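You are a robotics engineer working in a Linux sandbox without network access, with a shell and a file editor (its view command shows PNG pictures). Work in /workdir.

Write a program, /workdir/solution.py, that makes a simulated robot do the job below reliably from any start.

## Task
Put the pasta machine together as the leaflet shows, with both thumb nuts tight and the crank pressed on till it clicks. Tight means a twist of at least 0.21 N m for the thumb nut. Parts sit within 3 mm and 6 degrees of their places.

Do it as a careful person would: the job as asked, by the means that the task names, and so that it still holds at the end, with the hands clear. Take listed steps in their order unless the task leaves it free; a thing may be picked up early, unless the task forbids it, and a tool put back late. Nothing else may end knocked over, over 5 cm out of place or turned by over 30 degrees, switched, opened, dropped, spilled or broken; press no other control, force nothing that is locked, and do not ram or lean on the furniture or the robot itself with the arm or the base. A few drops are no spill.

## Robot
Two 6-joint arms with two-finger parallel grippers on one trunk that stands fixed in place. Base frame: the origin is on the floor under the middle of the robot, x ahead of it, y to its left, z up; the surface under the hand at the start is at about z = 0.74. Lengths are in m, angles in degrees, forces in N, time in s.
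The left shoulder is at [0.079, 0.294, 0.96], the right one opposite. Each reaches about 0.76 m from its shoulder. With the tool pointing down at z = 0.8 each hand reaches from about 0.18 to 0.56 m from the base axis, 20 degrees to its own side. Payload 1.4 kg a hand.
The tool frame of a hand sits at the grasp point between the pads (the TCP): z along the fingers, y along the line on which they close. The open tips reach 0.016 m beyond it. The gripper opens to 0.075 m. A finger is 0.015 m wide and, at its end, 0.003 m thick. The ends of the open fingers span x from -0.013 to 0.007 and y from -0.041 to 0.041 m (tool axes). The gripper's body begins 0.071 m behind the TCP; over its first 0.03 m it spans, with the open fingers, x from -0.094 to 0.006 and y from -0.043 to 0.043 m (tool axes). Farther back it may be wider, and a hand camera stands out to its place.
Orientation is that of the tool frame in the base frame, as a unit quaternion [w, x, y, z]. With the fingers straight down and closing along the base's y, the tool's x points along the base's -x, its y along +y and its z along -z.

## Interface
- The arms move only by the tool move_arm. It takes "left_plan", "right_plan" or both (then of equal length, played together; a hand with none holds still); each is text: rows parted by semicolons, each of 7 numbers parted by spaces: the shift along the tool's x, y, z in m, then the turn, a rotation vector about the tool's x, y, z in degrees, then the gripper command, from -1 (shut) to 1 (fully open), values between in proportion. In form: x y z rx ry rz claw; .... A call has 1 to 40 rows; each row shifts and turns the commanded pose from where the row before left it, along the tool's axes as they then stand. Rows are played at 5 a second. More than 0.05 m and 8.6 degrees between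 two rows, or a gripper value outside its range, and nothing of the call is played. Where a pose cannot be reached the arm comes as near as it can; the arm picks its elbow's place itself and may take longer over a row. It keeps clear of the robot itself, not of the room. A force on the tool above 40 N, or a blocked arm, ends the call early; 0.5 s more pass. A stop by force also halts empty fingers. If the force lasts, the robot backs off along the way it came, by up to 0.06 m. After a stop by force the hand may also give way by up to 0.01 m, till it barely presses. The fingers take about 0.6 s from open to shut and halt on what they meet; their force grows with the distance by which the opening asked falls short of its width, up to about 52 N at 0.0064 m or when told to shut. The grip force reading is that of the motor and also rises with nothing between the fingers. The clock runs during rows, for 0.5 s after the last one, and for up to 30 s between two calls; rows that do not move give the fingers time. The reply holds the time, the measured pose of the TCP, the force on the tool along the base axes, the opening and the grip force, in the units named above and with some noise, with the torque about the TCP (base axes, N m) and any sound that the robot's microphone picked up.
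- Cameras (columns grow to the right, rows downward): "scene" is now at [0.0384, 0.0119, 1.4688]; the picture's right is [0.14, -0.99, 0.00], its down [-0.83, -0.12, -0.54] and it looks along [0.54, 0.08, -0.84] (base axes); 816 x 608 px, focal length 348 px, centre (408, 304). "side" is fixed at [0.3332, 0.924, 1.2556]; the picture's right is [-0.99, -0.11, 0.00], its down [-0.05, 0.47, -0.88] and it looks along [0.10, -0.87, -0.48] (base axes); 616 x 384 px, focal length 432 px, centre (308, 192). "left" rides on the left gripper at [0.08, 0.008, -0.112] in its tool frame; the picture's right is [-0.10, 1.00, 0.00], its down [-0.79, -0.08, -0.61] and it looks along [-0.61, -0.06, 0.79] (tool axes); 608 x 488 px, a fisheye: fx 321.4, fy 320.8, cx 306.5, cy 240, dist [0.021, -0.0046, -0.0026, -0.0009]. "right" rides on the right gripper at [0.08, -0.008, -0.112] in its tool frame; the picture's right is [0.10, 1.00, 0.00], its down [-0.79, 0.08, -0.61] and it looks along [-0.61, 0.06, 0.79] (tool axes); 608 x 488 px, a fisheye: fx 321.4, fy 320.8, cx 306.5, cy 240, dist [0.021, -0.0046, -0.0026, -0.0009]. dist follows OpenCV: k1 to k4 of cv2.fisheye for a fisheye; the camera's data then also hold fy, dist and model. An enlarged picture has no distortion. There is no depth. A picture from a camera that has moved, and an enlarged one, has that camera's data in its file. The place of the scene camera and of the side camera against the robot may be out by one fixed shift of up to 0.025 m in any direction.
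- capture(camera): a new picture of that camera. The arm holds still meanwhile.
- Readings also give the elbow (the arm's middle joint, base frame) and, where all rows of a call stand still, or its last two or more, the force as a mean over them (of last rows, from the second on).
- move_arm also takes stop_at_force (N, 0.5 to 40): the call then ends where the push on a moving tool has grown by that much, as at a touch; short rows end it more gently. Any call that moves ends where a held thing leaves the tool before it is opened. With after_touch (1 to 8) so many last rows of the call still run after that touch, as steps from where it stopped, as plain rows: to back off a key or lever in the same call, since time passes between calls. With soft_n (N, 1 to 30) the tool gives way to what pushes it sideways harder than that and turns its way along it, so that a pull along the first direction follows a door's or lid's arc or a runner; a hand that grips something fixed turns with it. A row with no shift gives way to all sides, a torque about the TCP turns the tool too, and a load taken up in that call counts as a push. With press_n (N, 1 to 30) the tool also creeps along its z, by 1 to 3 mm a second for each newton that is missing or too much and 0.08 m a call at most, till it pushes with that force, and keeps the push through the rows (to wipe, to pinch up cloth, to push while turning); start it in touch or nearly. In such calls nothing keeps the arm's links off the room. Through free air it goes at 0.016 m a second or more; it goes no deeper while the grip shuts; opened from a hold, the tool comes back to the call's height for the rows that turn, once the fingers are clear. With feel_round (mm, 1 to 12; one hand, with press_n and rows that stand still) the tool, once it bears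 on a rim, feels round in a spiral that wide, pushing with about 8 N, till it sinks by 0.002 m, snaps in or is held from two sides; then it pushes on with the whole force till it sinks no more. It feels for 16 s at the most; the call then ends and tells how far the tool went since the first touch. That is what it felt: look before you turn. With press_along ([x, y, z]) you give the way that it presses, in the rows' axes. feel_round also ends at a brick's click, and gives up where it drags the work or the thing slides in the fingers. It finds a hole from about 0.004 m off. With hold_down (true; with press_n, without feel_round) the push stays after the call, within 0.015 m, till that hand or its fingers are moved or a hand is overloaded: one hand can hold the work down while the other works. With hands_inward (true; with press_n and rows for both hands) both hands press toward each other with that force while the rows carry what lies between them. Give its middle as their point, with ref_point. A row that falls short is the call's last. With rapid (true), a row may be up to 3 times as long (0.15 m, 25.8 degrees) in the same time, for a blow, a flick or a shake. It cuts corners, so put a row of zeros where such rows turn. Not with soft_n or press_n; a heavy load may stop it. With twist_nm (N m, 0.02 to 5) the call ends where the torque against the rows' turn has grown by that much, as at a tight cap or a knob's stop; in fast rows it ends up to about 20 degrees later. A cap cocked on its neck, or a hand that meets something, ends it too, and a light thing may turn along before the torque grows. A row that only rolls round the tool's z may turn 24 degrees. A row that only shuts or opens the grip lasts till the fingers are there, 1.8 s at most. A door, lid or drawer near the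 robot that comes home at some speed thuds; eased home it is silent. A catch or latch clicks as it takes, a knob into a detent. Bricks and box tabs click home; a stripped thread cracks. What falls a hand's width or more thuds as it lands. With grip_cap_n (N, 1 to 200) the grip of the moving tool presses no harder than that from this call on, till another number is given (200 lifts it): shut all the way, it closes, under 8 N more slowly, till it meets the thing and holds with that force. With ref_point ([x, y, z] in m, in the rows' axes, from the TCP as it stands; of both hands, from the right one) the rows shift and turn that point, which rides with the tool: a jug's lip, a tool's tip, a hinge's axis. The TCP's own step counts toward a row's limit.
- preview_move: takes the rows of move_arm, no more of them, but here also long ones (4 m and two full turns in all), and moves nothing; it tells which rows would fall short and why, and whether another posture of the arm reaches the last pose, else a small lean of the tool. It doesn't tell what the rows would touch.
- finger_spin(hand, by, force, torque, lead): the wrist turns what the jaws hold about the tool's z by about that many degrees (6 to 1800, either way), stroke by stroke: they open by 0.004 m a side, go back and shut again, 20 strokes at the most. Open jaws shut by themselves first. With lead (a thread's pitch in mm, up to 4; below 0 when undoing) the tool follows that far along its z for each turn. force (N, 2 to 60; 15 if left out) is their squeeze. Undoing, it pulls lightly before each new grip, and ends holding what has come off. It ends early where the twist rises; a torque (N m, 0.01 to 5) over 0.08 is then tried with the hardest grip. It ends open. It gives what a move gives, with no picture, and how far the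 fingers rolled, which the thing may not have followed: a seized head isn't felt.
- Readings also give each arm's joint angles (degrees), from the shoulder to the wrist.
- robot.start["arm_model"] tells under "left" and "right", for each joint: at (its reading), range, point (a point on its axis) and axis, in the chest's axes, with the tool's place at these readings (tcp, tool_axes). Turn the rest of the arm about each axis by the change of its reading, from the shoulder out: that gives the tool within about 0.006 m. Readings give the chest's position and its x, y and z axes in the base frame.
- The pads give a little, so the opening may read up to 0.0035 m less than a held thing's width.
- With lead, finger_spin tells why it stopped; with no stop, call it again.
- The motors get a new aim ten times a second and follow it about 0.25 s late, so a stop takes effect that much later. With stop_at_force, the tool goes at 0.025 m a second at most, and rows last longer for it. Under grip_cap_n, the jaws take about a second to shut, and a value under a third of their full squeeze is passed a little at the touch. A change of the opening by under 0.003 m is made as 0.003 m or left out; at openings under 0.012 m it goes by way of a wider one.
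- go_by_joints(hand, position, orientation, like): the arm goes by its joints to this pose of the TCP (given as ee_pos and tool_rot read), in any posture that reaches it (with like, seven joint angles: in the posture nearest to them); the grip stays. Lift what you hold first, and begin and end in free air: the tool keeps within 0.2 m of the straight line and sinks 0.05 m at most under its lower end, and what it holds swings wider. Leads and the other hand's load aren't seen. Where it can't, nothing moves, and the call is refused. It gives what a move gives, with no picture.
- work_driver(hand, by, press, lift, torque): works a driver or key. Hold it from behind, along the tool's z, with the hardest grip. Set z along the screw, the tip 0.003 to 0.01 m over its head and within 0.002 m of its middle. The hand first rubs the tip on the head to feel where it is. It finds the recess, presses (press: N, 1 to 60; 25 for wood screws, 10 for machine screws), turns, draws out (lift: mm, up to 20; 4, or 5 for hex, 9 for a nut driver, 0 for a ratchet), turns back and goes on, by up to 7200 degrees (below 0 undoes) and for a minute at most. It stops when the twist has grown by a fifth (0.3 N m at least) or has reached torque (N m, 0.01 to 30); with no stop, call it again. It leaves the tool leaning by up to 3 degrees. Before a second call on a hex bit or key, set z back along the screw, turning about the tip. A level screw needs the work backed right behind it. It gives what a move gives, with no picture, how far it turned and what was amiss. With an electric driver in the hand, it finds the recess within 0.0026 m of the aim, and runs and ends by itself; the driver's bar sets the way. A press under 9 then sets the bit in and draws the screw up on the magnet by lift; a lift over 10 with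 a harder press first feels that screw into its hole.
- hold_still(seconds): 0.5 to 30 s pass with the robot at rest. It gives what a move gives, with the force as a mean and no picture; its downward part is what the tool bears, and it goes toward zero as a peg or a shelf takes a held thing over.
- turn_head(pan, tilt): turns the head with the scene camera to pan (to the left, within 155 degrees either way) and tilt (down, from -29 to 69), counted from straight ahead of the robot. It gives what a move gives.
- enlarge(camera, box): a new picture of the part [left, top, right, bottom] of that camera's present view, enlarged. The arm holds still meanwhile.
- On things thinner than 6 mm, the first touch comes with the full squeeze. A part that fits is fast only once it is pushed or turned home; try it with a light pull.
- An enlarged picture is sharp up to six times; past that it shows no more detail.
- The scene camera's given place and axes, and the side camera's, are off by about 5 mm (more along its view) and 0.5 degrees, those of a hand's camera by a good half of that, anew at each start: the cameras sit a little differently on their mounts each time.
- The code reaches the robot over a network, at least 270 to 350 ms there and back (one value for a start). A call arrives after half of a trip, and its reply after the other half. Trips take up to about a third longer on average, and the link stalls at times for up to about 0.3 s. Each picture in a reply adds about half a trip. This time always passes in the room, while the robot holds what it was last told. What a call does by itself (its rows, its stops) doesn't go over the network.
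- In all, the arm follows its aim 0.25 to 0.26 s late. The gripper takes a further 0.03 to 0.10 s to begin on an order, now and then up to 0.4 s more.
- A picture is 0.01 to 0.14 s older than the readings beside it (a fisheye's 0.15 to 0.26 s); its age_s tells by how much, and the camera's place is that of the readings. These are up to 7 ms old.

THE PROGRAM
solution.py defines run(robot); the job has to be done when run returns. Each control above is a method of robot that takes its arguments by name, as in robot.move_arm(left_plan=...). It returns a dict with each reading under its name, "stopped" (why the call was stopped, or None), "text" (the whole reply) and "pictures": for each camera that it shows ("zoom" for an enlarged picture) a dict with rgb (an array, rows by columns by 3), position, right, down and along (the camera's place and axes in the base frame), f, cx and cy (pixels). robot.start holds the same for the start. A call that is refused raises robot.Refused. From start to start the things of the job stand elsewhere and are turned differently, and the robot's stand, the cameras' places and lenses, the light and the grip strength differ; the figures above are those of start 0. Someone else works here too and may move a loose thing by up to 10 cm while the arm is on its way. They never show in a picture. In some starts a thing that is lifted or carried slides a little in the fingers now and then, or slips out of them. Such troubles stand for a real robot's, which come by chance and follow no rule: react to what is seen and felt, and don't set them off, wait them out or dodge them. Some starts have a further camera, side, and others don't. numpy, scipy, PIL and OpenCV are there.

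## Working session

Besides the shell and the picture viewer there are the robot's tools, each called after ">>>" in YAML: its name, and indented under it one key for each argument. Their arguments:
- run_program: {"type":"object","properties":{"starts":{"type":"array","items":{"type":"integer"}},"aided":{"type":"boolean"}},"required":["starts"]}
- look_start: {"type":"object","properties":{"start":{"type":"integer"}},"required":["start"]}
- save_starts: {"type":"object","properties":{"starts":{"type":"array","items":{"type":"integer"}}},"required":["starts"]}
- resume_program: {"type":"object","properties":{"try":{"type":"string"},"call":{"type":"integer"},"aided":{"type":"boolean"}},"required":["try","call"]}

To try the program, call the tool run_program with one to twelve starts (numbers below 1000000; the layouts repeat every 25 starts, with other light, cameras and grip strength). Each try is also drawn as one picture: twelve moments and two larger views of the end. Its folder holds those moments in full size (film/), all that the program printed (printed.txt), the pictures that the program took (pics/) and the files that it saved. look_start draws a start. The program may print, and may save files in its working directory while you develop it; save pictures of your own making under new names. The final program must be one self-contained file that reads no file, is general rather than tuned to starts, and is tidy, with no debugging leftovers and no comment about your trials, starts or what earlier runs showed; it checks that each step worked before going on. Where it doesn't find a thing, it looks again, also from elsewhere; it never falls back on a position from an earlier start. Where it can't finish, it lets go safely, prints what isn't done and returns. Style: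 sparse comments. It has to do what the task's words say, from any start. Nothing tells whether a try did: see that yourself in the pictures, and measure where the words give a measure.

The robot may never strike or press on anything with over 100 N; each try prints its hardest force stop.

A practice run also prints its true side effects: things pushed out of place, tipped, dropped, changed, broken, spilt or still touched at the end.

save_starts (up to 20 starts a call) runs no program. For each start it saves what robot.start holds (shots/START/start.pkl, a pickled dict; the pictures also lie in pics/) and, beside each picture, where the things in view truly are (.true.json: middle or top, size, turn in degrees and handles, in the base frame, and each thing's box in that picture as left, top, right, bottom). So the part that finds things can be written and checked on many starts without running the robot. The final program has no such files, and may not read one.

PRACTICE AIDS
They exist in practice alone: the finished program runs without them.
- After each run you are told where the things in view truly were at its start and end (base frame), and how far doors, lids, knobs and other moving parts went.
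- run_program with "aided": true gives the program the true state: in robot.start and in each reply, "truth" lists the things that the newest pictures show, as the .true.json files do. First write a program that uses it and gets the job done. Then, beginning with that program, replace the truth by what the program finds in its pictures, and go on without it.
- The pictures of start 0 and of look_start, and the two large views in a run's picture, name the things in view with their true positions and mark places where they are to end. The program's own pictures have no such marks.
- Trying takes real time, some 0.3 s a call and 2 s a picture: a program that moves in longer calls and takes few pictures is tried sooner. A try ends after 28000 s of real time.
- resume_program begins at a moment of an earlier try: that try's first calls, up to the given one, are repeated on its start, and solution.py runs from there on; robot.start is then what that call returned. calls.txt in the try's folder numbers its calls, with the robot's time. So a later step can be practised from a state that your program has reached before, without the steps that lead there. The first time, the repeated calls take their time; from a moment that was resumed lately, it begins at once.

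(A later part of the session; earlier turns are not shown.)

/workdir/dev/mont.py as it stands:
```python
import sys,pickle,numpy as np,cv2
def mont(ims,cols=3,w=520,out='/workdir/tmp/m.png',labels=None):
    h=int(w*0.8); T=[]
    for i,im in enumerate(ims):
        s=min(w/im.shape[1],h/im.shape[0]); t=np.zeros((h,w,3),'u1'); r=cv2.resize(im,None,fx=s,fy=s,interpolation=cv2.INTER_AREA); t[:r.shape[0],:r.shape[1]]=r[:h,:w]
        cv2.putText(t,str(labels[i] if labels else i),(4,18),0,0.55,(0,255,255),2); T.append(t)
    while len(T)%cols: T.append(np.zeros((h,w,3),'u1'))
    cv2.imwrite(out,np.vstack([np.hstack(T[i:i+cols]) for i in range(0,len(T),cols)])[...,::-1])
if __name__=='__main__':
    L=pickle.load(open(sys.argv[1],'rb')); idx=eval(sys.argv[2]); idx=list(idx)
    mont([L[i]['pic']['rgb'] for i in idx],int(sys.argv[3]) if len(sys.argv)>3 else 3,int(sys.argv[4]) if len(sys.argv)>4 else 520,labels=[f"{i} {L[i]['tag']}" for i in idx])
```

```bash
cd /workdir; cat src/20_vision.py src/25_search.py
```

```text
# ---------------------------------------------------------------- pictures

COLOURED = (RED, BRASS, BLACK, STEEL)


def likeness(colours, material):
    """How well colours, taken relative to that of the mats, suit a material."""
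    red, green, blue = np.moveaxis(np.log(colours + 0.05), -1, 0)
    pink, warm = red + blue - 2 * green, red - blue
    if material == RED:
        return ramp(pink, 0.3, 0.6) * ramp(warm, 0.1, 0.4)
    if material == BRASS:
        return ramp(-pink, 0.05, 0.3) * ramp(warm, 0.15, 0.4)
    if material == BLACK:
        return ramp(-green, 0.4, 0.9) * ramp(-warm, -0.6, -0.3)
    if material == WOOD:
        return ramp(green, 0.15, 0.45) * ramp(warm, 0.15, 0.35) * ramp(-np.abs(pink + 0.08), -0.3, -0.15)
    if material == CREAM:
        return ramp(-np.abs(warm - 0.27), -0.25, -0.13) * ramp(-np.abs(pink + 0.02), -0.16, -0.08)
    if material == MAT:
        return ramp(green - red, -0.16, -0.06) * ramp(-np.abs(blue - green), -0.25, -0.12) * ramp(-np.abs(green), -0.8, -0.4)
    if material == WHITE:
        return ramp(green, 0.15, 0.45) * ramp(-np.abs(warm - 0.1), -0.45, -0.25)
    return ramp(-np.abs(pink - 0.22), -0.2, -0.12) * ramp(-np.abs(warm - 0.03), -0.35, -0.2)


class View:
    """One picture with its lens; pose has the columns right, down, along and position."""

    def __init__(self, picture, white=np.ones(3)):
        self.image = cv2.GaussianBlur(picture["rgb"].astype(np.float32), (0, 0), 0.7)
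        self.focal = np.array([picture["f"], picture.get("fy", picture["f"])])
        self.centre = np.array([picture["cx"], picture["cy"]]) - 0.5
        self.dist = picture["dist"] if picture.get("model") == "fisheye" else None
        u, _, vt = np.linalg.svd(np.c_[picture["right"], picture["down"], picture["along"]])
        self.pose = pose(u @ vt, picture["position"])
        self.white = np.float32(white)
        self.noise = 1.5 + 1.5 * float(np.median(np.abs(np.diff(self.image[::4], axis=1)).sum(2)))
        self.cache = {}

    def placed(self, M):
        view = copy.copy(self)
        view.pose = M
        return view

    def halved(self, times):
        if times <= 0:
            return self
        if "half" not in self.cache:
            view = self.cache["half"] = copy.copy(self)
            view.image, view.focal, view.centre = cv2.pyrDown(self.image), self.focal / 2, self.centre / 2
            view.cache = {}
        return self.cache["half"].placed(self.pose).halved(times - 1)

    def scale(self, point):
        return self.focal[0] / max(norm(point - self.pose[:3, 3]), 0.08)

    def bend(self, t):
        return t * np.polyval([*self.dist[::-1], 1], t * t)

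    def project(self, points):
        if self.dist is None:
            return points[:, :2] / np.maximum(points[:, 2:], 1e-4) * self.focal + self.centre
        r = np.hypot(points[:, 0], points[:, 1]) + 1e-12
        t = np.minimum(np.arctan2(r, points[:, 2]), 1.4)
        return points[:, :2] * (self.bend(t) / r)[:, None] * self.focal + self.centre

    def pixels(self, points):
        return self.project((np.atleast_2d(points) - self.pose[:3, 3]) @ self.pose[:3, :3])

    def rays(self, pixels):
        p = (np.atleast_2d(pixels) - self.centre) / self.focal
        if self.dist is None:
            return unit(np.c_[p, np.ones(len(p))]) @ self.pose[:3, :3].T
        grid = np.linspace(0, 1.4, 400)
        t = np.interp(np.hypot(p[:, 0], p[:, 1]), self.bend(grid), grid)
        return np.c_[unit(p) * np.sin(t)[:, None], np.cos(t)] @ self.pose[:3, :3].T

    def on_plane(self, pixels, z):
        rays = self.rays(pixels)
        return self.pose[:3, 3] + rays * ((z - self.pose[2, 3]) / np.minimum(rays[:, 2:], -0.01))

    def shows(self, pixels, margin=3):
        ok = np.all((pixels > margin) & (pixels < np.array(self.image.shape[1::-1]) - 1 - margin), axis=-1)
        return ok & (np.linalg.norm((pixels - self.centre) / self.focal, axis=-1) < (9 if self.dist is None else 1.03))

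    def colours(self, pixels):
        maps = pixels.reshape(len(pixels), -1, 2).astype(np.float32)
        found = cv2.remap(self.image, maps, None, cv2.INTER_LINEAR, borderMode=cv2.BORDER_REPLICATE)
        return found.reshape(*pixels.shape[:-1], 3)

    def like(self, material):
        if material not in self.cache:
            self.cache[material] = likeness(self.image / self.white, material)
        return self.cache[material]

    def ridges(self):
        """How much of an edge there is near each pixel, for eight directions of its normal."""
        if "ridges" not in self.cache:
            gx, gy = (cv2.Sobel(self.image, cv2.CV_32F, a, 1 - a, scale=0.25) for a in (1, 0))
            xx, yy, xy = ((a * b).sum(2) for a, b in ((gx, gx), (gy, gy), (gx, gy)))
            layers = []
            for phi in np.arange(8) * np.pi / 4:
                lead = np.maximum((xx - yy) * np.float32(np.cos(phi)) + xy * np.float32(2 * np.sin(phi)), 0)
                layer = (lead / (xx + yy + 1e-3)) ** 2 * lead / (lead + np.float32((4 * self.noise) ** 2))
                layers.append((layer + cv2.dilate(layer, np.ones((3, 3), np.uint8))) / 2)
            self.cache["ridges"] = np.array(layers)
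        return self.cache["ridges"]


def trace(bodies, eye, rays):
    """What rays meet first among bodies, each given as (shape, pose)."""
    depth, normal = np.full(len(rays), np.inf), np.zeros_like(rays)
    material, owner = np.full(len(rays), OTHER), np.full(len(rays), -1)
    for index, (shape, M) in enumerate(bodies):
        t, n, m = shape.cast(apply(inv(M), eye), rays @ M[:3, :3])
        nearer = t < depth
        depth[nearer], normal[nearer], material[nearer], owner[nearer] = t[nearer], n[nearer], m[nearer], index
    return depth, normal, material, owner


Outline = namedtuple("Outline", "points pixels normals materials weights")


def outline(view, shape, M, others=(), step=5):
    """The visible edges of a shape at pose M, with the material on either side of each."""
    eye, scale = view.pose[:3, 3], view.scale(apply(M, shape.middle))
    points, tangents = shape.edges(apply(inv(M), eye), np.clip(step / scale, shape.size / 70, shape.size / 12))
    seen = apply(M, points)
    pixels = view.pixels(seen)
    along = view.pixels(apply(M, points + 1e-4 * tangents)) - pixels
    length = np.linalg.norm(along, axis=1) / (1e-4 * scale)
    keep = view.shows(pixels) & (length > 0.2)
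    points, pixels, distance = points[keep], pixels[keep], np.linalg.norm(seen[keep] - eye, axis=1)
    normals = unit(along[keep] @ [[0, 1], [-1, 0]])
    reach = normals * ((0.6 * MM + shape.size / 300) * view.focal[0] / distance)[:, None]
    found = trace([(shape, M), *others], eye, view.rays(np.vstack([pixels - reach, pixels + reach])))
    depth, normal, material, owner = (a.reshape(2, len(points), *a.shape[1:]) for a in found)
    behind = np.minimum(depth - distance, 1)
    own = (owner == 0) & (np.abs(behind) < 7 * MM)
    contrast = material[0] != material[1]
    crease = (np.abs((normal[0] * normal[1]).sum(1)) < 0.8) | (np.abs(behind[0] - behind[1]) > 7 * MM)
    weights = np.minimum(length[keep], 1) * np.where(contrast, 1, np.where(material[0] == BLACK, 0.15, 0.5))
    keep = own.any(0) & (own | (behind > -2 * MM)).all(0) & (contrast | crease)
    return Outline(points[keep], pixels[keep], normals[keep], material.T[keep], weights[keep])


# ---------------------------------------------------------------- fitting shapes to pictures

def peaks(profiles):
    a, b, c = profiles[:, :-2], profiles[:, 1:-1], profiles[:, 2:]
    peak = (b > a) & (b >= c)
    return peak, np.where(peak, 0.5 * (a - c) / np.minimum(a - 2 * b + c, -1e-6), 0)


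def sides(line):
    """For each telling material, the outline points that border it, and on which side it lies."""
    for material in COLOURED:
        sign = np.diff((line.materials == material).astype(int), axis=1)[:, 0]
        rows = np.flatnonzero(sign * (line.materials.min(1) == material))
        if len(rows):
            yield material, rows, sign[rows]


def edge_candidates(view, line, reach):
    """Offsets along each outline point's normal at which an edge lies, and how well each suits."""
    steps = np.arange(-reach - 3, reach + 4)
    pixels = line.pixels[:, None] + steps[None, :, None] * line.normals[:, None]
    aside = 1.5 * (line.normals @ [[0, -1], [1, 0]])[:, None]
    left, middle, right = (view.colours(pixels + k * aside) for k in (-1, 0, 1))
    colours = (left + middle + right) / 3
    slope = np.linalg.norm(colours[:, 3:-1] - colours[:, 1:-3], axis=2)
    across = np.linalg.norm(right - left, axis=2)[:, 3:-3] / 1.5
    peak, offsets = peaks(slope)
    power = slope[:, 1:-1] ** 2
    suits = peak * power / (power + (3 * view.noise) ** 2) * (power / (power + across ** 2 + 1e-6)) ** 2
    for material, rows, sign in sides(line):
        like = likeness(colours[rows] / view.white, material)
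        rise = sign[:, None] * (like[:, 4:] + like[:, 3:-1] - like[:, 1:-3] - like[:, :-4]) / 2
        peak, finer = peaks(rise)
        rise = rise[:, 1:-1]
        plain, tinted = suits[rows] * np.clip(0.35 + 0.9 * rise, 0.1, 1), 0.7 * peak * np.maximum(rise, 0) ** 2
        tinted *= cv2.dilate(plain, np.ones((1, 5), np.uint8)) < 0.6
        suits[rows], offsets[rows] = np.maximum(plain, tinted), np.where(tinted > plain, finer, offsets[rows])
    return steps[3:-3] + offsets, suits


def nudged(M, middle, step):
    centre, R = apply(M, middle), expm(step[3:])
    return pose(R, centre + step[:3] - R @ centre) @ M


Fit = namedtuple("Fit", "pose support evidence information")


def fit(view, shape, M, spread, others=(), blur=2 * MM, finest=0.2 * MM, anchor=None):
    """Draws a shape onto the picture's edges; spread (3 x mm, 3 x degrees) says how far it may lie from anchor."""
    anchor = M if anchor is None else anchor
    prior = np.diag((np.array(spread) * ([MM] * 3 + [np.pi / 180] * 3)) ** -2.0)
    scale = view.scale(apply(M, shape.middle))
    finest = max(finest, shape.roughness, 0.9 / scale)
    stages = np.geomspace(max(blur, finest), finest, 2 + int(1.5 * np.log2(max(blur / finest, 1))))
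    for width in stages:
        level = max(0, int(np.log2(width * scale / 1.2)))
        small, sigma = view.halved(level), width * scale / 2 ** level
        line = outline(small, shape, M, others)
        if len(line.points) < 8:
            return Fit(M, 0.0, 0.0, prior * 0)
        offsets, suits = edge_candidates(small, line, int(3 * sigma) + 2)
        J = np.stack([((small.pixels(apply(nudged(M, shape.middle, 1e-5 * e), line.points)) - line.pixels)
                       * line.normals).sum(1) / 1e-5 for e in np.eye(6)], 1)
        away = np.r_[apply(M, shape.middle) - apply(anchor, shape.middle), logm(M @ inv(anchor))]
        step = np.zeros(6)
        for _ in range(6):
            shares = suits * np.exp(-0.5 * ((offsets - (J @ step)[:, None]) / sigma) ** 2)
            total = shares.sum(1)
            weights = 0.3 * line.weights * total / (total + 0.15) / sigma ** 2
            information = J.T @ (J * weights[:, None])
            aims = (shares * offsets).sum(1) / (total + 1e-9)
            step = np.linalg.solve(information + prior, J.T @ (weights * aims) - prior @ away)
        M = nudged(M, shape.middle, step)
    support = float(np.average(shares.max(1), weights=line.weights))
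    return Fit(M, support, (support - 0.25) * np.sqrt(line.weights.sum()), information)


def slide(view, shape, M, reach, others=(), grain=None):
    """The best place for a shape within reach of M, by shifts in the picture alone, and its score."""
    centre = apply(M, shape.middle)
    small = view.halved(int(round(np.log2((grain or min(shape.size / 45, shape.girth / 12)) * view.scale(centre)))))
    line = outline(small, shape, M, others, step=2.5)
    if len(line.points) < 8:
        return M, 0.0
    n = int(reach * small.scale(centre)) + 1
    moves = np.mgrid[-n:n + 1, -n:n + 1].reshape(2, -1).T
    moves = moves[np.hypot(*moves.T) <= n]
    height, width = small.image.shape[:2]

    def under(layer, pixels, first=0):
        x, y = np.round(pixels).astype(np.int32).T
        index = (first * height + y) * width + x
        return layer.take(index[None] + (moves[:, 1] * width + moves[:, 0])[:, None], mode="clip")

    bins = np.round(np.arctan2(line.normals[:, 1], line.normals[:, 0]) * 8 / np.pi).astype(np.int32) % 8
    suits = under(small.ridges(), line.pixels, bins)
    for material, rows, sign in sides(line):
        inward = 1.4 * sign[:, None] * line.normals[rows]
        rise = np.subtract(*(under(small.like(material), line.pixels[rows] + k * inward) for k in (1, -1)))
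        suits[:, rows] = np.maximum(suits[:, rows] * np.clip(0.35 + 0.9 * rise, 0.1, 1), 0.8 * rise)
    scores = suits @ line.weights / line.weights.sum()
    ray = small.rays(small.pixels(centre) + moves[scores.argmax()])[0]
    eye = view.pose[:3, 3]
    return shift(eye + ray * norm(centre - eye) - centre) @ M, float(scores.max())


def refine(view, shape, M, spread, others=(), reach=8 * MM, blur=1.5 * MM):
    """Fits a shape from where it is expected and from the best place nearby, and keeps the better."""
    starts = (M, slide(view, shape, M, reach, others)[0])
    return max((fit(view, shape, start, spread, others, blur, anchor=M) for start in starts), key=lambda f: f.evidence)
# ---------------------------------------------------------------- searching a picture

def covered(view, bodies, margin=0):
    mask = np.zeros(view.image.shape[:2], np.uint8)
    for shape, M in bodies:
        for solid in shape.solids:
            corners = view.pixels(apply(M, list(itertools.product(*zip(solid.lo - margin, solid.hi + margin)))))
            if np.abs(corners).max() < 2e4:
                cv2.fillConvexPoly(mask, cv2.convexHull(np.round(corners).astype(np.int32)), 1)
    return mask


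def seeds(view, kind, region, known, count):
    """The pixels within a region of the table that look most like a part of this kind."""
    size = kind.shape.size
    ring = view.pixels(np.c_[region, np.full(len(region), MAT_Z)])
    scale = view.scale(view.on_plane(np.array(view.image.shape[1::-1]) / 2, MAT_Z)[0])
    level = max(0, int(round(np.log2(size * scale / 45))))
    small, width = view.halved(level), size * scale / 2 ** level
    free = cv2.fillPoly(np.zeros(small.image.shape[:2], np.uint8), [np.int32(ring.clip(-2e4, 2e4) / 2 ** level)], 1)
    free = np.float32(free > covered(small, known, MM))
    like, girth = small.like(kind.colour), kind.girth * width / size
    field = (cv2.GaussianBlur(like * free, (0, 0), girth / 3) - 0.8 * cv2.GaussianBlur(like, (0, 0), girth)) * free
    for _ in range(count):
        _, value, _, peak = cv2.minMaxLoc(field)
        if value < 0.03:
            return
        cv2.circle(field, peak, int(girth) + 1, 0, -1)
        yield np.array(peak) * 2.0 ** level


def lying(kind, R, xy, floor):
    """The pose of a part that lies turned by R with its middle over xy."""
    skin = apply(R, kind.shape.skin() - kind.shape.middle)
    return shift(*xy, floor + kind.lift - skin[:, 2].min()) @ R @ shift(-kind.shape.middle)


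def lying_at(view, kind, R, pixel, floor):
    height = apply(lying(kind, R, (0, 0), 0), kind.shape.middle)[2]
    xy = view.on_plane(pixel, MAT_Z + height)[0, :2]
    return lying(kind, R, view.on_plane(pixel, floor(xy) + height)[0, :2], floor(xy))


def agreement(view, shape, M, others):
    """How well the colours inside a shape's outline suit its materials."""
    points = apply(M, shape.skin(shape.size / 16))
    pixels = view.pixels(points + 0.1 * (apply(M, shape.middle) - points))
    pixels = pixels[view.shows(pixels)]
    _, _, material, owner = trace([(shape, M), *others], view.pose[:3, 3], view.rays(pixels))
    mine = (owner == 0) & (material != HOLE)
    if mine.sum() < 0.35 * len(points):
        return 0.0
    colours, material = view.colours(pixels[mine]) / view.white, material[mine]
    return float(np.mean([likeness(colours[material == m], m).mean() for m in set(material)]))


def overlaps(shape, M, bodies):
    skin = apply(M, shape.skin())
    return any(np.mean(other.distance(apply(inv(N), skin)) < 0.5 * MM) > 0.15 for other, N in bodies)


def identify(view, kind, pixel, floor, others, tilt=8):
    """The pose that best explains the picture round a pixel, with its merit."""
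    shape, trials = kind.shape, []
    near = [(s, M) for s, M in others if norm(view.pixels(apply(M, s.middle))[0] - pixel)
            < 0.6 * (s.size + shape.size) * view.scale(apply(M, s.middle))]
    for R in kind.attitudes(6 if shape.size > 4 * kind.girth else 12):
        M, score = slide(view, shape, lying_at(view, kind, R, pixel, floor), 0.35 * shape.size, near)
        trials.append((score, R, M))
    trials.sort(key=lambda trial: -trial[0])
    trials = trials[:3] + [next(t for t in trials if angle(t[1][2, :3], rest[2, :3]) < 1) for rest in kind.rests]
    best = (0.0, None)
    for _, R, M in {trial[0]: trial for trial in trials}.values():
        M = lying_at(view, kind, R, view.pixels(apply(M, shape.middle))[0], floor)
        found = fit(view, shape, M, (30, 30, 3, tilt, tilt, 15), near, blur=shape.size / 35, finest=shape.size / 300)
        merit = found.support * (0.2 + 0.8 * agreement(view, shape, found.pose, near))
        if merit > best[0] and not overlaps(shape, found.pose, near):
            best = (merit, found.pose)
    return best


def search(view, kind, count, region, floor, known, tilt=8):
    """Poses for parts of a kind, the best first, each with its merit."""
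    found, kept = [], []
    for pixel in seeds(view, kind, region, known, 3 * count + 7):
        sure = [(kind.shape, M) for merit, M in kept if merit > 0.45]
        if len(sure) >= count:
            break
        if trace(sure, view.pose[:3, 3], view.rays(pixel))[3][0] >= 0:
            continue
        found.append(identify(view, kind, pixel, floor, known, tilt))
        kept = []
        for merit, M in sorted((f for f in found if f[0] > 0), key=lambda f: -f[0]):
            if not overlaps(kind.shape, M, [(kind.shape, other) for _, other in kept]):
                kept.append((merit, M))
    return kept


def plan_view(view, centre, half, grain, hidden):
    """Points of a grid on the mats' level, the colour at each, and whether it can be seen."""
    axis = np.arange(-half, half, grain)
    points = np.stack(np.meshgrid(centre[0] + axis, centre[1] + axis, [MAT_Z]), -1)[:, :, 0]
    pixels = view.pixels(points.reshape(-1, 3)).reshape(*points.shape[:2], 2)
    blocked = cv2.remap(covered(view, hidden), pixels.astype(np.float32), None, cv2.INTER_NEAREST)
    return points, view.colours(pixels), view.shows(pixels) & (blocked == 0)


def mat_colour(view, centre, hidden):
    """The mats are the least red stretch of the table."""
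    _, colours, seen = plan_view(view, centre, 0.5, 0.01, hidden)
    colours = colours[seen] + 3
    colours = colours[np.abs(np.log(colours[:, 1] / np.median(colours[:, 1])) - 0.1) < 0.5]
    order = np.argsort(colours[:, 0] * np.maximum(1, colours[:, 2] / colours[:, 1]) ** 3 / colours[:, 1])
    return np.float32(np.median(colours[order[:len(order) // 12]], 0) - 3)


def find_mats(view, centre, hidden):
    grain, shape = 4 * MM, SHAPES["mat"]
    points, colours, seen = plan_view(view, centre, 0.75, grain, hidden)
    like = np.float32(np.where(seen, likeness(colours / view.white, MAT), 0.4))
    offsets = np.stack(np.meshgrid(*[np.arange(-62, 63) * grain] * 2), -1)
    scores = []
    for yaw in range(0, 180, 3):
        out = (np.abs(offsets @ turn(Z, yaw)[:2, :2]) - shape.hi[:2]).max(-1)
        inside, rim, band = out < 0, (out < 0) & (out > -0.016), (out > 0) & (out < 0.016)
        scores.append(cv2.filter2D(like, -1, np.float32(inside / inside.sum() + rim / rim.sum() - 2 * band / band.sum())))
    best, mats = np.max(scores, 0) * (np.linalg.norm(points[..., :2] - centre, axis=-1) < 0.55), []
    for _ in range(2):
        peak = np.unravel_index(best.argmax(), best.shape)
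        M = pose(turn(Z, 3 * np.argmax([s[peak] for s in scores])), (*points[peak][:2], TABLE_Z))
        mats.append((float(best[peak]), fit(view, shape, M, (4, 4, 2, 0.5, 0.5, 2), hidden, blur=4 * MM).pose))
        best[np.linalg.norm(points - points[peak], axis=-1) < 0.3] = 0
    return mats
```

```bash
cd /workdir; cat src/30_kin.py src/35_hand.py src/40_arm.py
```

```text
# ---------------------------------------------------------------- arm geometry

def spin(k, angles):
    """Rotations about axis k, one for each angle (degrees), as poses."""
    c, s = np.cos(np.radians(angles)), np.sin(np.radians(angles))
    i, j = (k + 1) % 3, (k + 2) % 3
    M = np.zeros(np.shape(angles) + (4, 4))
    M[..., k, k] = M[..., 3, 3] = 1
    M[..., i, i], M[..., j, j], M[..., j, i], M[..., i, j] = c, c, s, -s
    return M


class Linkage:
    """Six joints in degrees: swing, shoulder, elbow, wrist pitch, wrist yaw and roll."""

    SHOULDER, UPPER, FORE, WRIST, TCP = 0.02, 0.264, (0.245, 0.06), 0.074, (0.044, 0, 0.1663)
    AXES = (2, 1, 1, 1, 2, 0)
    LISTED = [0, 1, 3, 4, 5, 6]

    def __init__(self, start, name):
        model, side = start["arm_model"][name], 1 if name == "right" else -1
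        self.base = np.r_[model["point"][0][:2], model["point"][1][2]] + np.round(start["chest position"], 3)
        self.signs, self.zeros = np.array([side, 1, 1, 1, -side, side]), np.array([0, 0, 90, 0, 90, 0])
        self.low, self.high = np.sort([self.from_listed(ends) for ends in np.array(model["range"]).T], axis=0)
        self.links = [shift(self.base), shift(self.SHOULDER, 0, 0), shift(0, 0, self.UPPER),
                      shift(self.FORE[0], 0, self.FORE[1]), shift(self.WRIST, 0, 0), np.eye(4)]
        self.tool = turn(Y, 90) @ shift(self.TCP)

    def from_listed(self, angles):
        return (np.asarray(angles)[self.LISTED] - self.zeros) * self.signs

    def chain(self, q):
        frames = [np.eye(4)]
        for i, (link, k) in enumerate(zip(self.links, self.AXES)):
            frames.append(frames[-1] @ link @ spin(k, q[..., i]))
        return frames[1:]

    def forward(self, q):
        return self.chain(q)[-1] @ self.tool

    def inverse(self, T):
        """Joint angles for tool poses, and how many degrees they keep from the joints' ends."""
        wrist = T[..., :3, 3] - T[..., :3, :3] @ self.TCP - self.base
        swung = np.degrees(np.arctan2(wrist[..., 1], wrist[..., 0]))
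        R = spin(2, -swung)[..., :3, :3] @ T[..., :3, :3]
        y, z = R[..., 1], R[..., 2]
        pitch = np.arctan2(-z[..., 2], z[..., 0])
        out = np.hypot(wrist[..., 0], wrist[..., 1]) - self.SHOULDER - self.WRIST * np.cos(pitch)
        up = wrist[..., 2] + self.WRIST * np.sin(pitch)
        span, fore = np.hypot(out, up), np.hypot(*self.FORE)
        cosine = (self.UPPER ** 2 + span ** 2 - fore ** 2) / (2 * self.UPPER * span)
        shoulder = np.arctan2(out, up) - np.arccos(np.clip(cosine, -1, 1))
        slope = (np.arctan2(self.UPPER * np.cos(shoulder) - up, out - self.UPPER * np.sin(shoulder))
                 + np.arctan2(self.FORE[1], self.FORE[0]))
        top = np.stack([np.sin(pitch), 0 * pitch, np.cos(pitch)], -1)
        roll = np.arctan2((y * top).sum(-1), (y * np.cross(top, z)).sum(-1))
        angles = [shoulder, slope - shoulder, pitch - slope, np.arcsin(np.clip(z[..., 1], -1, 1)), roll]
        q = wrap(np.stack([swung, *np.degrees(angles)], -1))
        return q, np.where(cosine < 1, self.margin(q), -90)

    def margin(self, q):
        stretch = (q[..., 2] + 66) / 2
        return np.minimum(np.minimum(q - self.low, self.high - q).min(-1), stretch)
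# ---------------------------------------------------------------- the hand's shape

FINGER_SECTIONS = ((16, -7, 3), (-10, -29, 7), (-40, -58, 17), (-55, -94, 22), (-72, -94, 22))
PALM = [Box((-94, 7), (-43, 43), (-101, -69), HAND), Rod(2, (-44, 0), (-140, -101), 33, HAND),
        Box((-85, -3), (-42, 42), (-205, -135), HAND)]
CAMERA = [Box((70, 110), (-24, 24), (-137, -96), HAND), Box((-15, 75), (-8, 8), (-130, -110), HAND)]
FULL_GAP = 75 * MM


def finger(inner, side=1, extra=0):
    rings = [((back - extra, 6.5 + extra), sorted([side * (inner - extra / 2), side * (inner + thick + extra)]),
              z + extra * (z > 0)) for z, back, thick in FINGER_SECTIONS]
    return [Taper(a, b, HAND) for a, b in zip(rings, rings[1:])]


def hand_shape(opening):
    """The hand as it hides things from its camera, a little larger than life."""
    return Shape(PALM + [solid for side in SIDES for solid in finger(opening / MM / 2, side, 2)])


class Field:
    """Distances from some solids, tabulated."""

    def __init__(self, solids, grain, reach):
        shape = Shape(solids)
        self.lo, self.grain = shape.lo - reach, grain
        grid = np.stack(np.meshgrid(*map(np.arange, self.lo, shape.hi + reach, [grain] * 3), indexing="ij"), -1)
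        self.table = np.float32([shape.distance(layer.reshape(-1, 3)).reshape(layer.shape[:2]) for layer in grid])

    def __call__(self, *coordinates):
        index = [np.clip((c - lo) / self.grain + 0.5, 0, n - 1).astype(np.int32)
                 for c, lo, n in zip(coordinates, self.lo.tolist(), self.table.shape)]
        return self.table[tuple(index)]


FINGER_FIELD, BODY_FIELD = Field(finger(0), MM, 30 * MM), Field(PALM + CAMERA, 3 * MM, 40 * MM)


def in_tool(tools, points):
    tools, points = np.float32(tools), np.float32(points)
    return tools[:, :3, :3].transpose(0, 2, 1) @ (points.T[None] - tools[:, :3, 3:])


def clearance(tools, narrow, wide, points):
    """How near the points come to the hand at each tool pose, with its opening between narrow and wide."""
    room = np.full(len(tools), 0.03)
    narrow, wide = (np.broadcast_to(np.float32(v) / 2, len(tools))[:, None] for v in (narrow, wide))
    for i in range(0, len(tools) if len(points) else 0, 40):
        part = slice(i, i + 40)
        x, y, z = in_tool(tools[part], points).transpose(1, 0, 2)
        out = np.abs(y) - np.clip(np.abs(y), narrow[part], wide[part])
        room[part] = np.minimum(FINGER_FIELD(x, out, z).min(1), BODY_FIELD(x, y, z).min(1) - 3 * MM)
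    return room


def extremes(tools, wide):
    """The hand's outermost points at each tool pose; the first eight are the finger tips'."""
    tips = np.array([(x, s * y, z, s) for z, back, thick in (FINGER_SECTIONS[0], FINGER_SECTIONS[3])
                     for x in (back, 6.5) for y in (0, thick) for s in SIDES])
    rest = np.vstack([Shape([solid]).corners for solid in (PALM[0], PALM[2], CAMERA[0])])
    local = np.vstack([tips[:, :3] * MM, rest]) + np.multiply.outer(
        np.broadcast_to(wide, len(tools)) / 2, np.outer(np.r_[tips[:, 3], np.zeros(len(rest))], Y))
    return local @ tools[:, :3, :3].transpose(0, 2, 1) + tools[:, None, :3, 3]
# ---------------------------------------------------------------- moving and looking

class Trouble(Exception):
    """A move or a check has failed; the step may be tried again."""


class Link:
    def __init__(self, robot):
        self.robot, self.reading = robot, dict(robot.start)

    def call(self, control, **arguments):
        reply = getattr(self.robot, control)(**arguments)
        self.reading.update({key: value for key, value in reply.items() if key != "pictures"})
        return reply

    def picture(self, camera, box=None):
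        if box is None:
            return self.call("capture", camera=camera)["pictures"][camera]
        return self.call("enlarge", camera=camera, box=[int(v) for v in box])["pictures"]["zoom"]


class Arm(Linkage):
    """An arm with its calibration: a shift of the base, joint offsets, and the camera's seat on the hand."""

    SPREAD = np.r_[[0.012] * 3, [1.5] * 3, [4] * 3, [0.0025] * 3, [0.006] * 3]
    PLAY, STICK = 0.15, 0.2

    def __init__(self, link, name):
        super().__init__(link.robot.start, name)
        self.link, self.name = link, name
        self.errors, self.calibrated = np.zeros(15), False
        self.read = self.reading()
        self.command, self.sag, self.way, self.slack = self.read.copy(), np.zeros(6), np.zeros(6), 0.0
        self.lens = View(link.robot.start["pictures"][name])
        self.mount = inv(self.forward(self.read)) @ self.lens.pose
        self.white, self.claw, self.load = np.float32([120, 125, 120]), 1.0, None

    def value(self, key):
        return np.array(self.link.reading[f"{self.name}_{key}"])

    def reading(self):
        """The joint angles, sharpened by the tool's pose, which is read more finely."""
        q = self.from_listed(self.value("joint angles"))
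        T = pose(Rotation.from_quat(np.roll(self.value("tool_rot"), -1)).as_matrix(), self.value("ee_pos"))
        back, weights = inv(self.forward(q)), np.repeat([1e4, 1e3], 3)
        J = np.array([untwist(back @ A) * weights / 0.01 for A in self.forward(q + 0.01 * np.eye(6))]).T
        return q + np.linalg.solve(J.T @ J + np.eye(6) / 0.04 ** 2, J.T @ (untwist(back @ T) * weights))

    def update(self):
        before, self.read = self.read, self.reading()
        self.slack = float(np.clip(self.slack - (self.read - before)[0], -self.PLAY, self.PLAY))

    @property
    def q(self):
        return self.read + self.slack * np.eye(6)[0]

    @property
    def opening(self):
        return float(self.value("finger_gap"))

    def tool_at(self, q, errors=None):
        errors = self.errors if errors is None else errors
        return shift(errors[:3]) @ self.forward(q + errors[3:9])

    def camera_at(self, q, errors=None):
        errors = self.errors if errors is None else errors
        return self.tool_at(q, errors) @ self.mount @ twist(errors[9:])

    @property
    def pose(self):
        return self.tool_at(self.q)

    def solve(self, T):
        q, margin = self.inverse(shift(-self.errors[:3]) @ T)
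        q = q - self.errors[3:9]
        return q, np.where(margin > -90, self.margin(q), -90)

    def rows(self, commands):
        rows, last = [], self.command
        for q in commands:
            for n in itertools.count(1):
                poses = self.forward(np.linspace(last, q, n + 1))
                steps = np.array([untwist(inv(A) @ B) for A, B in zip(poses, poses[1:])])
                steps[:, 3:] = np.degrees(steps[:, 3:])
                if np.all(np.linalg.norm(steps.reshape(-1, 2, 3), axis=2) < (0.045, 8.3)):
                    break
            rows += [" ".join(f"{v:.6f}" for v in (*step, self.claw)) for step in steps]
            last = q
        return rows

    def play(self, commands, **options):
        """Plays commanded joint angles, and tells why that was cut short, if it was."""
        rows = self.rows(commands)
        self.command = np.array(commands[-1])
        for first in range(0, len(rows), 40):
            reply = self.link.call("move_arm", **{f"{self.name}_plan": "; ".join(rows[first:first + 40])}, **options)
            self.update()
            stopped = reply["stopped"] or next((key for key in reply if "out of reach" in key), None)
            if stopped:
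                self.command, self.way = self.read + self.sag, np.zeros(6)
                return stopped
        return None

    def follow(self, path, **options):
        """Takes the joints along a path, leading each by its sag and its friction."""
        commands, last = [], self.q
        for q in path:
            self.way = np.where(np.abs(q - last) > 0.06, np.sign(q - last), self.way)
            commands.append(q + self.sag + self.lead())
            last = q
        return self.play(commands, **options)

    def lead(self):
        return self.way * (self.STICK + self.PLAY * np.eye(6)[0])

    def joints(self, poses):
        q, margin = self.solve(np.asarray(poses))
        if np.min(margin) < 0.5:
            raise Trouble(f"out of the {self.name} arm's reach")
        return q

    def straight(self, T, step=0.02, start=None):
        """Joint angles along the straight way to a pose."""
        start = self.pose if start is None else start
        distance, degrees = gap(start, T)
        n = int(max(distance / step, degrees / 7)) + 1
        return self.joints([blend(start, T, (i + 1) / n) for i in range(n)])

    def run(self, path, within=2 * MM, tries=3):
        """Follows a path through free air and corrects the end by the readings."""
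        goal = path[-1]
        for _ in range(tries):
            stopped = self.follow(path)
            if stopped:
                raise Trouble(f"the {self.name} arm was stopped: {stopped}")
            miss = goal - self.q
            self.sag = self.sag + np.clip(miss, -3, 3) * np.where(np.abs(miss) > 0.3, 1, 0.7)
            distance, degrees = gap(self.pose, self.tool_at(goal))
            if distance < within and degrees < 0.6 + 300 * within:
                return
            path = [goal]

    def go(self, T, within=2 * MM, step=0.02, tries=3):
        self.run(self.straight(T, step), within, tries)

    def grip(self, opening, **options):
        self.claw = float(np.clip(2 * opening / FULL_GAP - 1, -1, 1))
        self.play([self.command], **options)

    def look(self, points=None):
        """A picture from the hand, enlarged round some points, and the hand as it stands in it."""
        box = None
        if points is not None:
            pixels = self.lens.placed(self.camera_at(self.q)).pixels(points)
            size = np.array(self.lens.image.shape[1::-1])
            middle = np.clip((pixels.min(0) + pixels.max(0)) / 2, 70, size - 70)
            half = np.clip(np.ptp(pixels, axis=0) / 2 + 8, 55, 190)
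            box = [*np.maximum(middle - half, 0), *np.minimum(middle + half, size)]
        picture = self.link.picture(self.name, box)
        self.update()
        return View(picture, self.white).placed(self.camera_at(self.q)), (hand_shape(self.opening), self.pose)

    def calibrate(self, sights, shape, F):
        """Fits the errors to sights of a shape at pose F: joint angles with its pose as the camera saw it."""
        def residuals(scaled):
            rows = [scaled]
            for q, seen in sights:
                M = self.camera_at(q, scaled * self.SPREAD) @ seen
                rows += [(apply(M, shape.middle) - apply(F, shape.middle)) / (0.8 * MM), logm(M @ inv(F)) / 0.003]
            return np.concatenate(rows)

        best = least_squares(residuals, self.errors / self.SPREAD, loss="soft_l1", f_scale=2.5)
        self.errors = best.x * self.SPREAD
        return best.fun[15:].reshape(-1, 6)
```

```bash
cd /workdir; cat src/50_scene.py dev/lib.py dev/t_scene.py dev/build.py dev/exp0.py
```

```text
# ---------------------------------------------------------------- what is where

PARTS = {"guard": 1, "grooved roller": 2, "feed table": 1, "keeper": 2, "drive roller": 1, "smooth roller": 1,
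         "block": 4, "gear": 4, "crank": 1, "nut": 2}
FRAME, STAND = SHAPES["frame"], (SHAPES["stand"], np.eye(4))


class Part:
    """A part at a pose; once it is fitted, seat is its pose in the frame."""

    def __init__(self, kind, M, merit=1.0):
        self.kind, self.pose, self.merit, self.seat = kind, M, merit, None

    @property
    def body(self):
        return self.kind.shape, self.pose

    @property
    def middle(self):
        return apply(self.pose, self.kind.shape.middle)


def circle(centre, radius):
    return centre[:2] + radius * spin(2, np.arange(0, 360, 15))[:, :2, 0]


def within(ring, points):
    """Whether points lie in a convex polygon that runs anticlockwise."""
    inward = (np.roll(ring, -1, 0) - ring) @ [[0, 1], [-1, 0]]
    return np.all(points[..., :2] @ inward.T > (ring * inward).sum(1), axis=-1)


def levelled(M):
    return pose(turn(Z, heading(M[:3, 0])), (*M[:2, 3], TABLE_Z))


def stitch(link, picture, low, high, zoom=4):
    """One sharp picture of a box in the scene camera's view, made of enlarged tiles."""
    size = np.array(picture["rgb"].shape[1::-1])
    low, high = np.maximum(low, 0).astype(int), np.minimum(high, size).astype(int)
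    image = cv2.resize(picture["rgb"][low[1]:high[1], low[0]:high[0]], None, fx=zoom, fy=zoom)
    whole = {"rgb": image, "f": zoom * picture["f"], "cx": zoom * (picture["cx"] - low[0]),
             "cy": zoom * (picture["cy"] - low[1]), **{k: picture[k] for k in ("position", "right", "down", "along")}}
    base, cuts = image.copy(), [np.linspace(a, b, int(np.ceil((b - a) * 3.6 / n)) + 1) for a, b, n in zip(low, high, size)]
    for (left, right), (top, bottom) in itertools.product(*(zip(c, c[1:]) for c in cuts)):
        tile = link.picture("scene", np.clip([left - 1, top - 1, right + 1, bottom + 1], 0, np.tile(size, 2)))
        k = whole["f"] / tile["f"]
        A = np.c_[k * np.eye(2), [whole[c] - 0.5 - k * (tile[c] - 0.5) for c in ("cx", "cy")]]
        under = cv2.warpAffine(base, A, tile["rgb"].shape[1::-1], flags=cv2.WARP_INVERSE_MAP, borderMode=cv2.BORDER_REPLICATE)
        gain = np.median(((under[::4, ::4] + 1.0) / (tile["rgb"][::4, ::4] + 1.0)).reshape(-1, 3), 0)
        cv2.warpAffine(np.uint8(np.clip(tile["rgb"] * gain, 0, 255)), A, image.shape[1::-1], image,
                       cv2.INTER_LINEAR, cv2.BORDER_TRANSPARENT)
    return whole


class Scene:
    def __init__(self):
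        self.frame, self.eye, self.white, self.bench, self.region = [None] * 5
        self.mats, self.fixtures, self.parts, self.phantoms = [], [STAND], [], []
        self.cloth, self.spots = np.zeros((0, 3)), []

    def floor(self, xy):
        xy = np.asarray(xy)[..., :2]
        on = [np.all(np.abs((xy - M[:2, 3]) @ M[:2, :2]) < SHAPES["mat"].hi[:2], axis=-1) for M in self.mats]
        return np.where(np.any(on, axis=0), MAT_Z, TABLE_Z)

    def set_frame(self, F):
        self.frame = levelled(F)
        for part in self.fitted():
            part.pose = self.frame @ part.seat

    def fitted(self):
        return [part for part in self.parts if part.seat is not None]

    def loose(self, kind=None):
        return [part for part in self.parts if part.seat is None and kind in (None, part.kind)]

    def bodies(self, *without):
        return [(FRAME, self.frame), *self.fixtures, *(part.body for part in self.parts if part not in without)]

    def points(self, centre, *without, near=0.075, far=0.27):
        """Points on everything round a place: dense near it, sparse farther off."""
        return gather(self.bodies(*without), centre, near, far, self.cloth)

    def find_bench(self, picture):
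        """Finds the frame, the leaflet and the mats in a picture from the head."""
        view = View(picture)
        centre = view.on_plane(view.centre, MAT_Z)[0, :2]
        view.white = self.white = mat_colour(view, centre, [STAND])
        frames = search(view, KINDS["frame"], 1, circle(centre, 0.6), lambda xy: TABLE_Z, [STAND], 2)
        if not frames or frames[0][0] < 0.25:
            return False
        self.frame, self.fixtures = levelled(frames[0][1]), [STAND]
        leaflets = search(view, KINDS["leaflet"], 1, circle(2 * centre, 0.7), lambda xy: TABLE_Z, self.bodies(), 2)
        self.fixtures += [(SHAPES["leaflet"], M) for merit, M in leaflets[:1] if merit > 0.4]
        mats = find_mats(view, self.frame[:2, 3], self.bodies())
        self.mats = sorted((M for _, M in mats), key=lambda M: heading(M[:3, 3]))
        self.bench = turn(Z, heading(self.mats[1][:3, 3] - self.mats[0][:3, 3]) - 90)
        self.region = self.outline((0.06, 0.15), 0.15)
        return min(score for score, _ in mats) > 0.8

    def outline(self, before, beyond):
        """The rectangle round both mats, widened on its near and right sides and on the other two."""
        corners = np.vstack([apply(inv(self.bench) @ M, SHAPES["mat"].corners) for M in self.mats])[:, :2]
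        (x0, y0), (x1, y1) = corners.min(0) - before, corners.max(0) + beyond
        return np.array([(x0, y0), (x1, y0), (x1, y1), (x0, y1)]) @ self.bench[:2, :2].T

    def level(self, view):
        """Sets the head camera right by the frame, which stands flat on the table."""
        found = refine(view, FRAME, self.frame, (15, 15, 15, 1, 1, 2), self.fixtures, 0.02, 4 * MM).pose
        self.frame = levelled(found)
        self.eye = self.frame @ inv(found) @ view.pose
        right = view.placed(self.eye)

        def carried(shape, M, blur):
            M = pose(M, right.on_plane(view.pixels(M[:3, 3]), TABLE_Z)[0])
            return fit(right, shape, M, (4, 4, 0.3, 0.2, 0.2, 1), [STAND, (FRAME, self.frame)], blur).pose

        self.mats = [levelled(carried(SHAPES["mat"], M, 3 * MM)) for M in self.mats]
        self.fixtures[1:] = [(shape, carried(shape, M, 5 * MM)) for shape, M in self.fixtures[1:]]

    def survey(self, link):
        """Finds the frame and the loose parts anew; the arms have to be out of the way."""
        picture = link.picture("scene")
        view = View(picture)
        pixels = view.pixels(np.c_[np.tile(self.region, (2, 1)), np.repeat([TABLE_Z, TABLE_Z + 0.1], 4)])
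        view = View(stitch(link, picture, pixels.min(0), pixels.max(0)), self.white)
        self.read(view)

    def read(self, view):
        if self.eye is None:
            self.level(view)
        view, self.parts = view.placed(self.eye), self.fitted()
        self.sight_frame(view)
        for name, count in PARTS.items():
            self.collect(view, KINDS[name], count - sum(part.kind.name == name for part in self.parts), self.region)
        self.map_table(view)

    def sight_frame(self, view):
        others = [*self.fixtures, *(part.body for part in self.fitted())]
        found = refine(view, FRAME, self.frame, (20, 20, 0.5, 0.2, 0.2, 8), others, 0.03, 4 * MM)
        if found.support < 0.35:
            frames = search(view, KINDS["frame"], 1, self.region, lambda xy: TABLE_Z, self.fixtures, 1)
            found = found._replace(pose=frames[0][1]) if frames and frames[0][0] > 0.2 else found
        self.set_frame(found.pose)

    def collect(self, view, kind, count, region, others=()):
        if count <= 0:
            return []
        known = [*self.bodies(), *others]
        parts = [Part(kind, M, merit) for merit, M in search(view, kind, count, region, self.floor, known) if merit > 0.17]
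        parts = [part for part in parts if not any(
            kind is other and norm(part.middle - place) < 0.012 for other, place in self.phantoms)][:count]
        self.parts += parts
        return parts

    def map_table(self, view):
        """Notes where the cloth lies, and bare level spots on which a part may be put down."""
        grain, small = 2 * MM, view.halved(2)
        points, colours, seen = plan_view(small, self.region.mean(0), 0.7, grain, self.bodies())
        inside = [within(ring, points) for ring in (self.outline((0, 0.35), 0.3), self.outline(-0.005, 0))]
        logs = np.log(colours / view.white + 0.1)
        blue = (seen & inside[0] & (logs[..., 2] - logs[..., 0] > 0.4))[::4, ::4]
        self.cloth = np.vstack([points[::4, ::4][blue] + height * Z for height in (0.005, 0.025)])
        busy = np.abs(cv2.GaussianBlur(logs, (0, 0), 0.8) - cv2.GaussianBlur(logs, (0, 0), 4)).max(2) > 0.13
        step = cv2.morphologyEx(np.float32(self.floor(points)), cv2.MORPH_GRADIENT, np.ones((3, 3))) > MM
        room = cv2.distanceTransform(np.uint8(seen & inside[1] & ~busy & ~step), cv2.DIST_L2, 5) * grain
        self.spots = []
        while room.max() > 0.02 and len(self.spots) < 40:
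            peak = np.unravel_index(room.argmax(), room.shape)
            self.spots.append((points[peak][:2], float(room[peak])))
            cv2.circle(room, (int(peak[1]), int(peak[0])), int(0.06 / grain), 0, -1)


def gather(bodies, centre, near, far, extra=np.zeros((0, 3))):
    found = [extra[np.linalg.norm(extra - centre, axis=1) < far]]
    for shape, M in bodies:
        distance = shape.bound.distance(apply(inv(M), [centre]))[0]
        for spacing, low, high in ((3 * MM, 0, near), (10 * MM, near, far)):
            if distance < high:
                points = apply(M, shape.skin(spacing * (1 + (shape.size > 0.4))))
                distances = np.linalg.norm(points - centre, axis=1)
                found.append(points[(distances >= low) & (distances < high) & (points[:, 2] > TABLE_Z + MM)])
    return np.vstack(found)
import sys,glob,pickle,json,time
for _f in sorted(glob.glob('/workdir/src/*.py')): exec(compile(open(_f).read(),_f,'exec'))
np.set_printoptions(precision=4, suppress=True, linewidth=170)
from mont import mont
def load(p): return pickle.load(open(p,'rb'))
def truth(s):
    seen={}
    for c in ['scene','left','right','side']:
        try: t=json.load(open(f'/workdir/shots/{s%25}/pics/000_{c}.true.json'))
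        except: continue
        for th in t['things']: seen[(th['name'],tuple(th['centre']))]=th
    return list(seen.values())
def true_frame(s):
    t=[t for t in truth(s) if 'frame' in t['name']][0]; return pose(turn(Z,t['yaw']),[*t['centre'][:2],0.74])
def draw(view,items,k=1,others=(),gamma=1,box=None):
    x0,y0,x1,y1=[int(x) for x in box] if box is not None else (0,0,*view.image.shape[1::-1]); x0=max(x0,0); y0=max(y0,0)
    im=view.image[y0:y1,x0:x1]; im=cv2.resize((255*(im/255).clip(0,1)**gamma).astype('u1'),None,fx=k,fy=k,interpolation=cv2.INTER_CUBIC)
    for i,(sh,M) in enumerate(items):
        o=outline(view,sh,M,[x for j,x in enumerate(items) if j!=i]+list(others),step=4/k)
        for p,w in zip(o.pixels,o.weights): cv2.circle(im,tuple(np.round(((p-[x0,y0]+.5)*k-.5)*16).astype(int)),12,(0,255,0) if w>.5 else (0,220,255),-1,cv2.LINE_AA,4)
    return im
def closeup(view,sh,M,w=400,others=(),gamma=.7,pad=.15):
    c=view.pixels(apply(M,sh.corners)); lo,hi=c.min(0),c.max(0); h=max(hi[0]-lo[0],(hi[1]-lo[1])/.8)*(.5+pad); m=(lo+hi)/2
    H,W=view.image.shape[:2]; m=np.clip(m,0,[W,H]); h=min(h,2000)
    return draw(view,[(sh,M)],w/2/h,others,gamma,[m[0]-h,m[1]-.8*h,m[0]+h,m[1]+.8*h])
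def mosaic(s):
    """stitched 4x picture of a parked survey"""
    f=glob.glob(f'/workdir/runs/013_start{s}/log.pkl') or glob.glob(f'/workdir/runs/007_start{s}/log.pkl'); L=[l['pic'] for l in load(f[0]) if l['cam']=='scene']; p=L[0]; k=4
    im=cv2.resize(p['rgb'],None,fx=k,fy=k,interpolation=cv2.INTER_CUBIC); out={**p,'f':p['f']*k,'cx':p['cx']*k,'cy':p['cy']*k}
    base=im.copy()
    for t in sorted(L[1:],key=lambda t:t['f']):
        a=out['f']/t['f']; A=np.array([[a,0,out['cx']-.5-a*(t['cx']-.5)],[0,a,out['cy']-.5-a*(t['cy']-.5)]])
        old=cv2.warpAffine(base,A,t['rgb'].shape[1::-1],flags=cv2.WARP_INVERSE_MAP|cv2.INTER_LINEAR,borderMode=cv2.BORDER_REPLICATE)[::4,::4]+1.; gain=np.median((old/(t['rgb'][::4,::4]+1.)).reshape(-1,3),0)
        cv2.warpAffine((t['rgb']*gain).clip(0,255).astype('u1'),A,im.shape[1::-1],im,cv2.INTER_LINEAR,cv2.BORDER_TRANSPARENT)
    out['rgb']=im; return p,out
import copyreg
def _kind(n): return KINDS[n]
def _shape(n): return SHAPES[n]
copyreg.pickle(Kind,lambda k:(_kind,(k.name,)))
def _red_shape(s):
    for n,x in SHAPES.items():
        if x is s: return _shape,(n,)
    return Shape,(s.solids,s.roughness/MM)
copyreg.pickle(Shape,_red_shape)
def sheet(files,cols=2,w=1000,h=520):
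    ims=[cv2.resize(cv2.imread(f),(w,h),interpolation=cv2.INTER_AREA) for f in files]
    while len(ims)%cols: ims.append(ims[0]*0)
    cv2.imwrite('/workdir/tmp/m.png',np.vstack([np.hstack(ims[i:i+cols]) for i in range(0,len(ims),cols)]))
from lib import *
from multiprocessing import Pool
cv2.setNumThreads(1)
def one(s):
    p,m=mosaic(s); sc=Scene(); t=time.time(); ok=sc.find_bench(p); v=View(m,sc.white)
    px=v.pixels(np.c_[np.tile(sc.region,(2,1)),np.repeat([TABLE_Z,TABLE_Z+.1],4)]); lo=np.maximum(px.min(0),0).astype(int)//16*16; hi=px.max(0).astype(int)
    v.image=v.image[lo[1]:hi[1],lo[0]:hi[0]].copy(); v.centre=v.centre-lo; sc.read(v); v=v.placed(sc.eye); C=true_frame(s)@inv(sc.frame); errs=[]; worst=0
    for t_ in truth(s):
        k=[k for k in PARTS if k in t_['name']]
        if k:
            d=min([norm(apply(C,p.middle)-t_['centre']) for p in sc.parts if p.kind.name==k[0]]+[9])
            if d>.009: errs.append((k[0][:5],int(d*1e3)))
            else: worst=max(worst,d)
    print(s,ok,len(sc.parts),len(sc.spots),len(sc.cloth),'%.0fs'%(time.time()-t),((sc.frame-true_frame(s))[:2,3]*1e3).round(),round(worst*1e3,1),errs,flush=True)
    im=draw(v,[p.body for p in sc.parts]+[(SHAPES['mat'],M) for M in sc.mats],1,[(FRAME,sc.frame)]+sc.fixtures,.75)
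    for xy,r in sc.spots: cv2.polylines(im,[v.pixels(np.c_[circle(xy,r),[MAT_Z]*24]).astype('i4')],True,(255,0,255),2)
    for q in v.pixels(sc.cloth[:len(sc.cloth)//2]): cv2.circle(im,tuple(q.astype(int)),2,(255,255,0),-1)
    cv2.imwrite(f'tmp/parts{s}.png',im[...,::-1]); pickle.dump(sc,open(f'data/scene{s}.pkl','wb'))
if __name__=='__main__': Pool(2).map(one,eval(sys.argv[1]),1)
import glob,sys
def source(upto='99'):
    return '\n\n'.join(open(f).read().rstrip('\n')+'\n' for f in sorted(glob.glob('/workdir/src/*.py')) if f.split('/')[-1][:2]<=upto)
if __name__=='__main__':
    open('/workdir/solution.py','w').write(source())
"""experiment driver on top of src"""
from lib import *
from rect import toolpose
class XArm(Linkage):
    def __init__(s,bot,name):
        super().__init__(bot.rb.start,name); s.bot=bot; s.name=name; s.cmd=s.q(); s.claw=1
    def q(s):
        r=s.bot.r; q=s.from_listed(r[s.name+'_joint angles']); T=toolpose(r,s.name); A=s.forward(q)
        J=np.array([untwist(inv(A)@s.forward(q+e*.01))/.01 for e in np.eye(6)]).T; w=np.array([1e4]*3+[1e3]*3)
        Jw=J*w[:,None]; return q+np.linalg.solve(Jw.T@Jw+np.eye(6)/.04**2,Jw.T@(untwist(inv(A)@T)*w))
    def rows(s,qs):
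        R=[]; q0=s.cmd
        for q in qs:
            n=1
            while True:
                Ts=s.forward(np.linspace(q0,q,n+1)); D=[untwist(inv(a)@b) for a,b in zip(Ts,Ts[1:])]
                if max(norm(d[:3]) for d in D)<.04 and max(norm(d[3:]) for d in D)<np.radians(8): break
                n+=1
            R+=[' '.join(f'{x:.6f}' for x in (*d[:3],*np.degrees(d[3:]),s.claw)) for d in D]; q0=q
        return R
    def play(s,*qs,**k):
        R=s.rows(qs); s.cmd=np.array(qs[-1],float)
        for i in range(0,len(R),40):
            r=s.bot.r=s.bot.rb.move_arm(**{s.name+'_plan':'; '.join(R[i:i+40])},**k)
            if r['stopped'] or any('out of reach' in k for k in r): print('STOP',r['stopped'],[r[k] for k in r if 'out of reach' in k])
        return r
class XBot:
    def __init__(s,robot):
        s.rb=robot; s.r=robot.start; s.arms={h:XArm(s,h) for h in('left','right')}; s.log=[]
    def note(s,**k): s.log.append(dict(r={k:v for k,v in s.r.items() if k not in('pictures','arm_model','text','truth')},cmd={h:a.cmd.copy() for h,a in s.arms.items()},q={h:a.q() for h,a in s.arms.items()},**k))
    def shot(s,cam,tag='',box=None):
        r=s.rb.capture(camera=cam) if box is None else s.rb.enlarge(camera=cam,box=[int(b) for b in box])
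        p=r['pictures'][cam if box is None else 'zoom']; s.r={**s.r,**r}; s.note(tag=tag,cam=cam,pic=p); return p
    def park(s):
        pan=s.rb.start['head pan, tilt'][0]
        for a,sg in ((s.arms['left'],1),(s.arms['right'],-1)):
            az=sg*80+pan*.8; q=a.inverse(shift(a.base[0],a.base[1],0.98)@turn(Z,az)@shift(.19,0,0)@turn(Y,180))[0]; q1=q.copy(); q1[0]=a.cmd[0]+.3*(q[0]-a.cmd[0]); a.play(q1,q)
    def save(s): pickle.dump(s.log,open('log.pkl','wb'))
def tool(p,yaw=0,lean=0,az=0): return shift(np.array(p,float))@turn(Z,az)@turn(Y,-lean)@turn(Z,yaw-az)@turn(Y,180)
```

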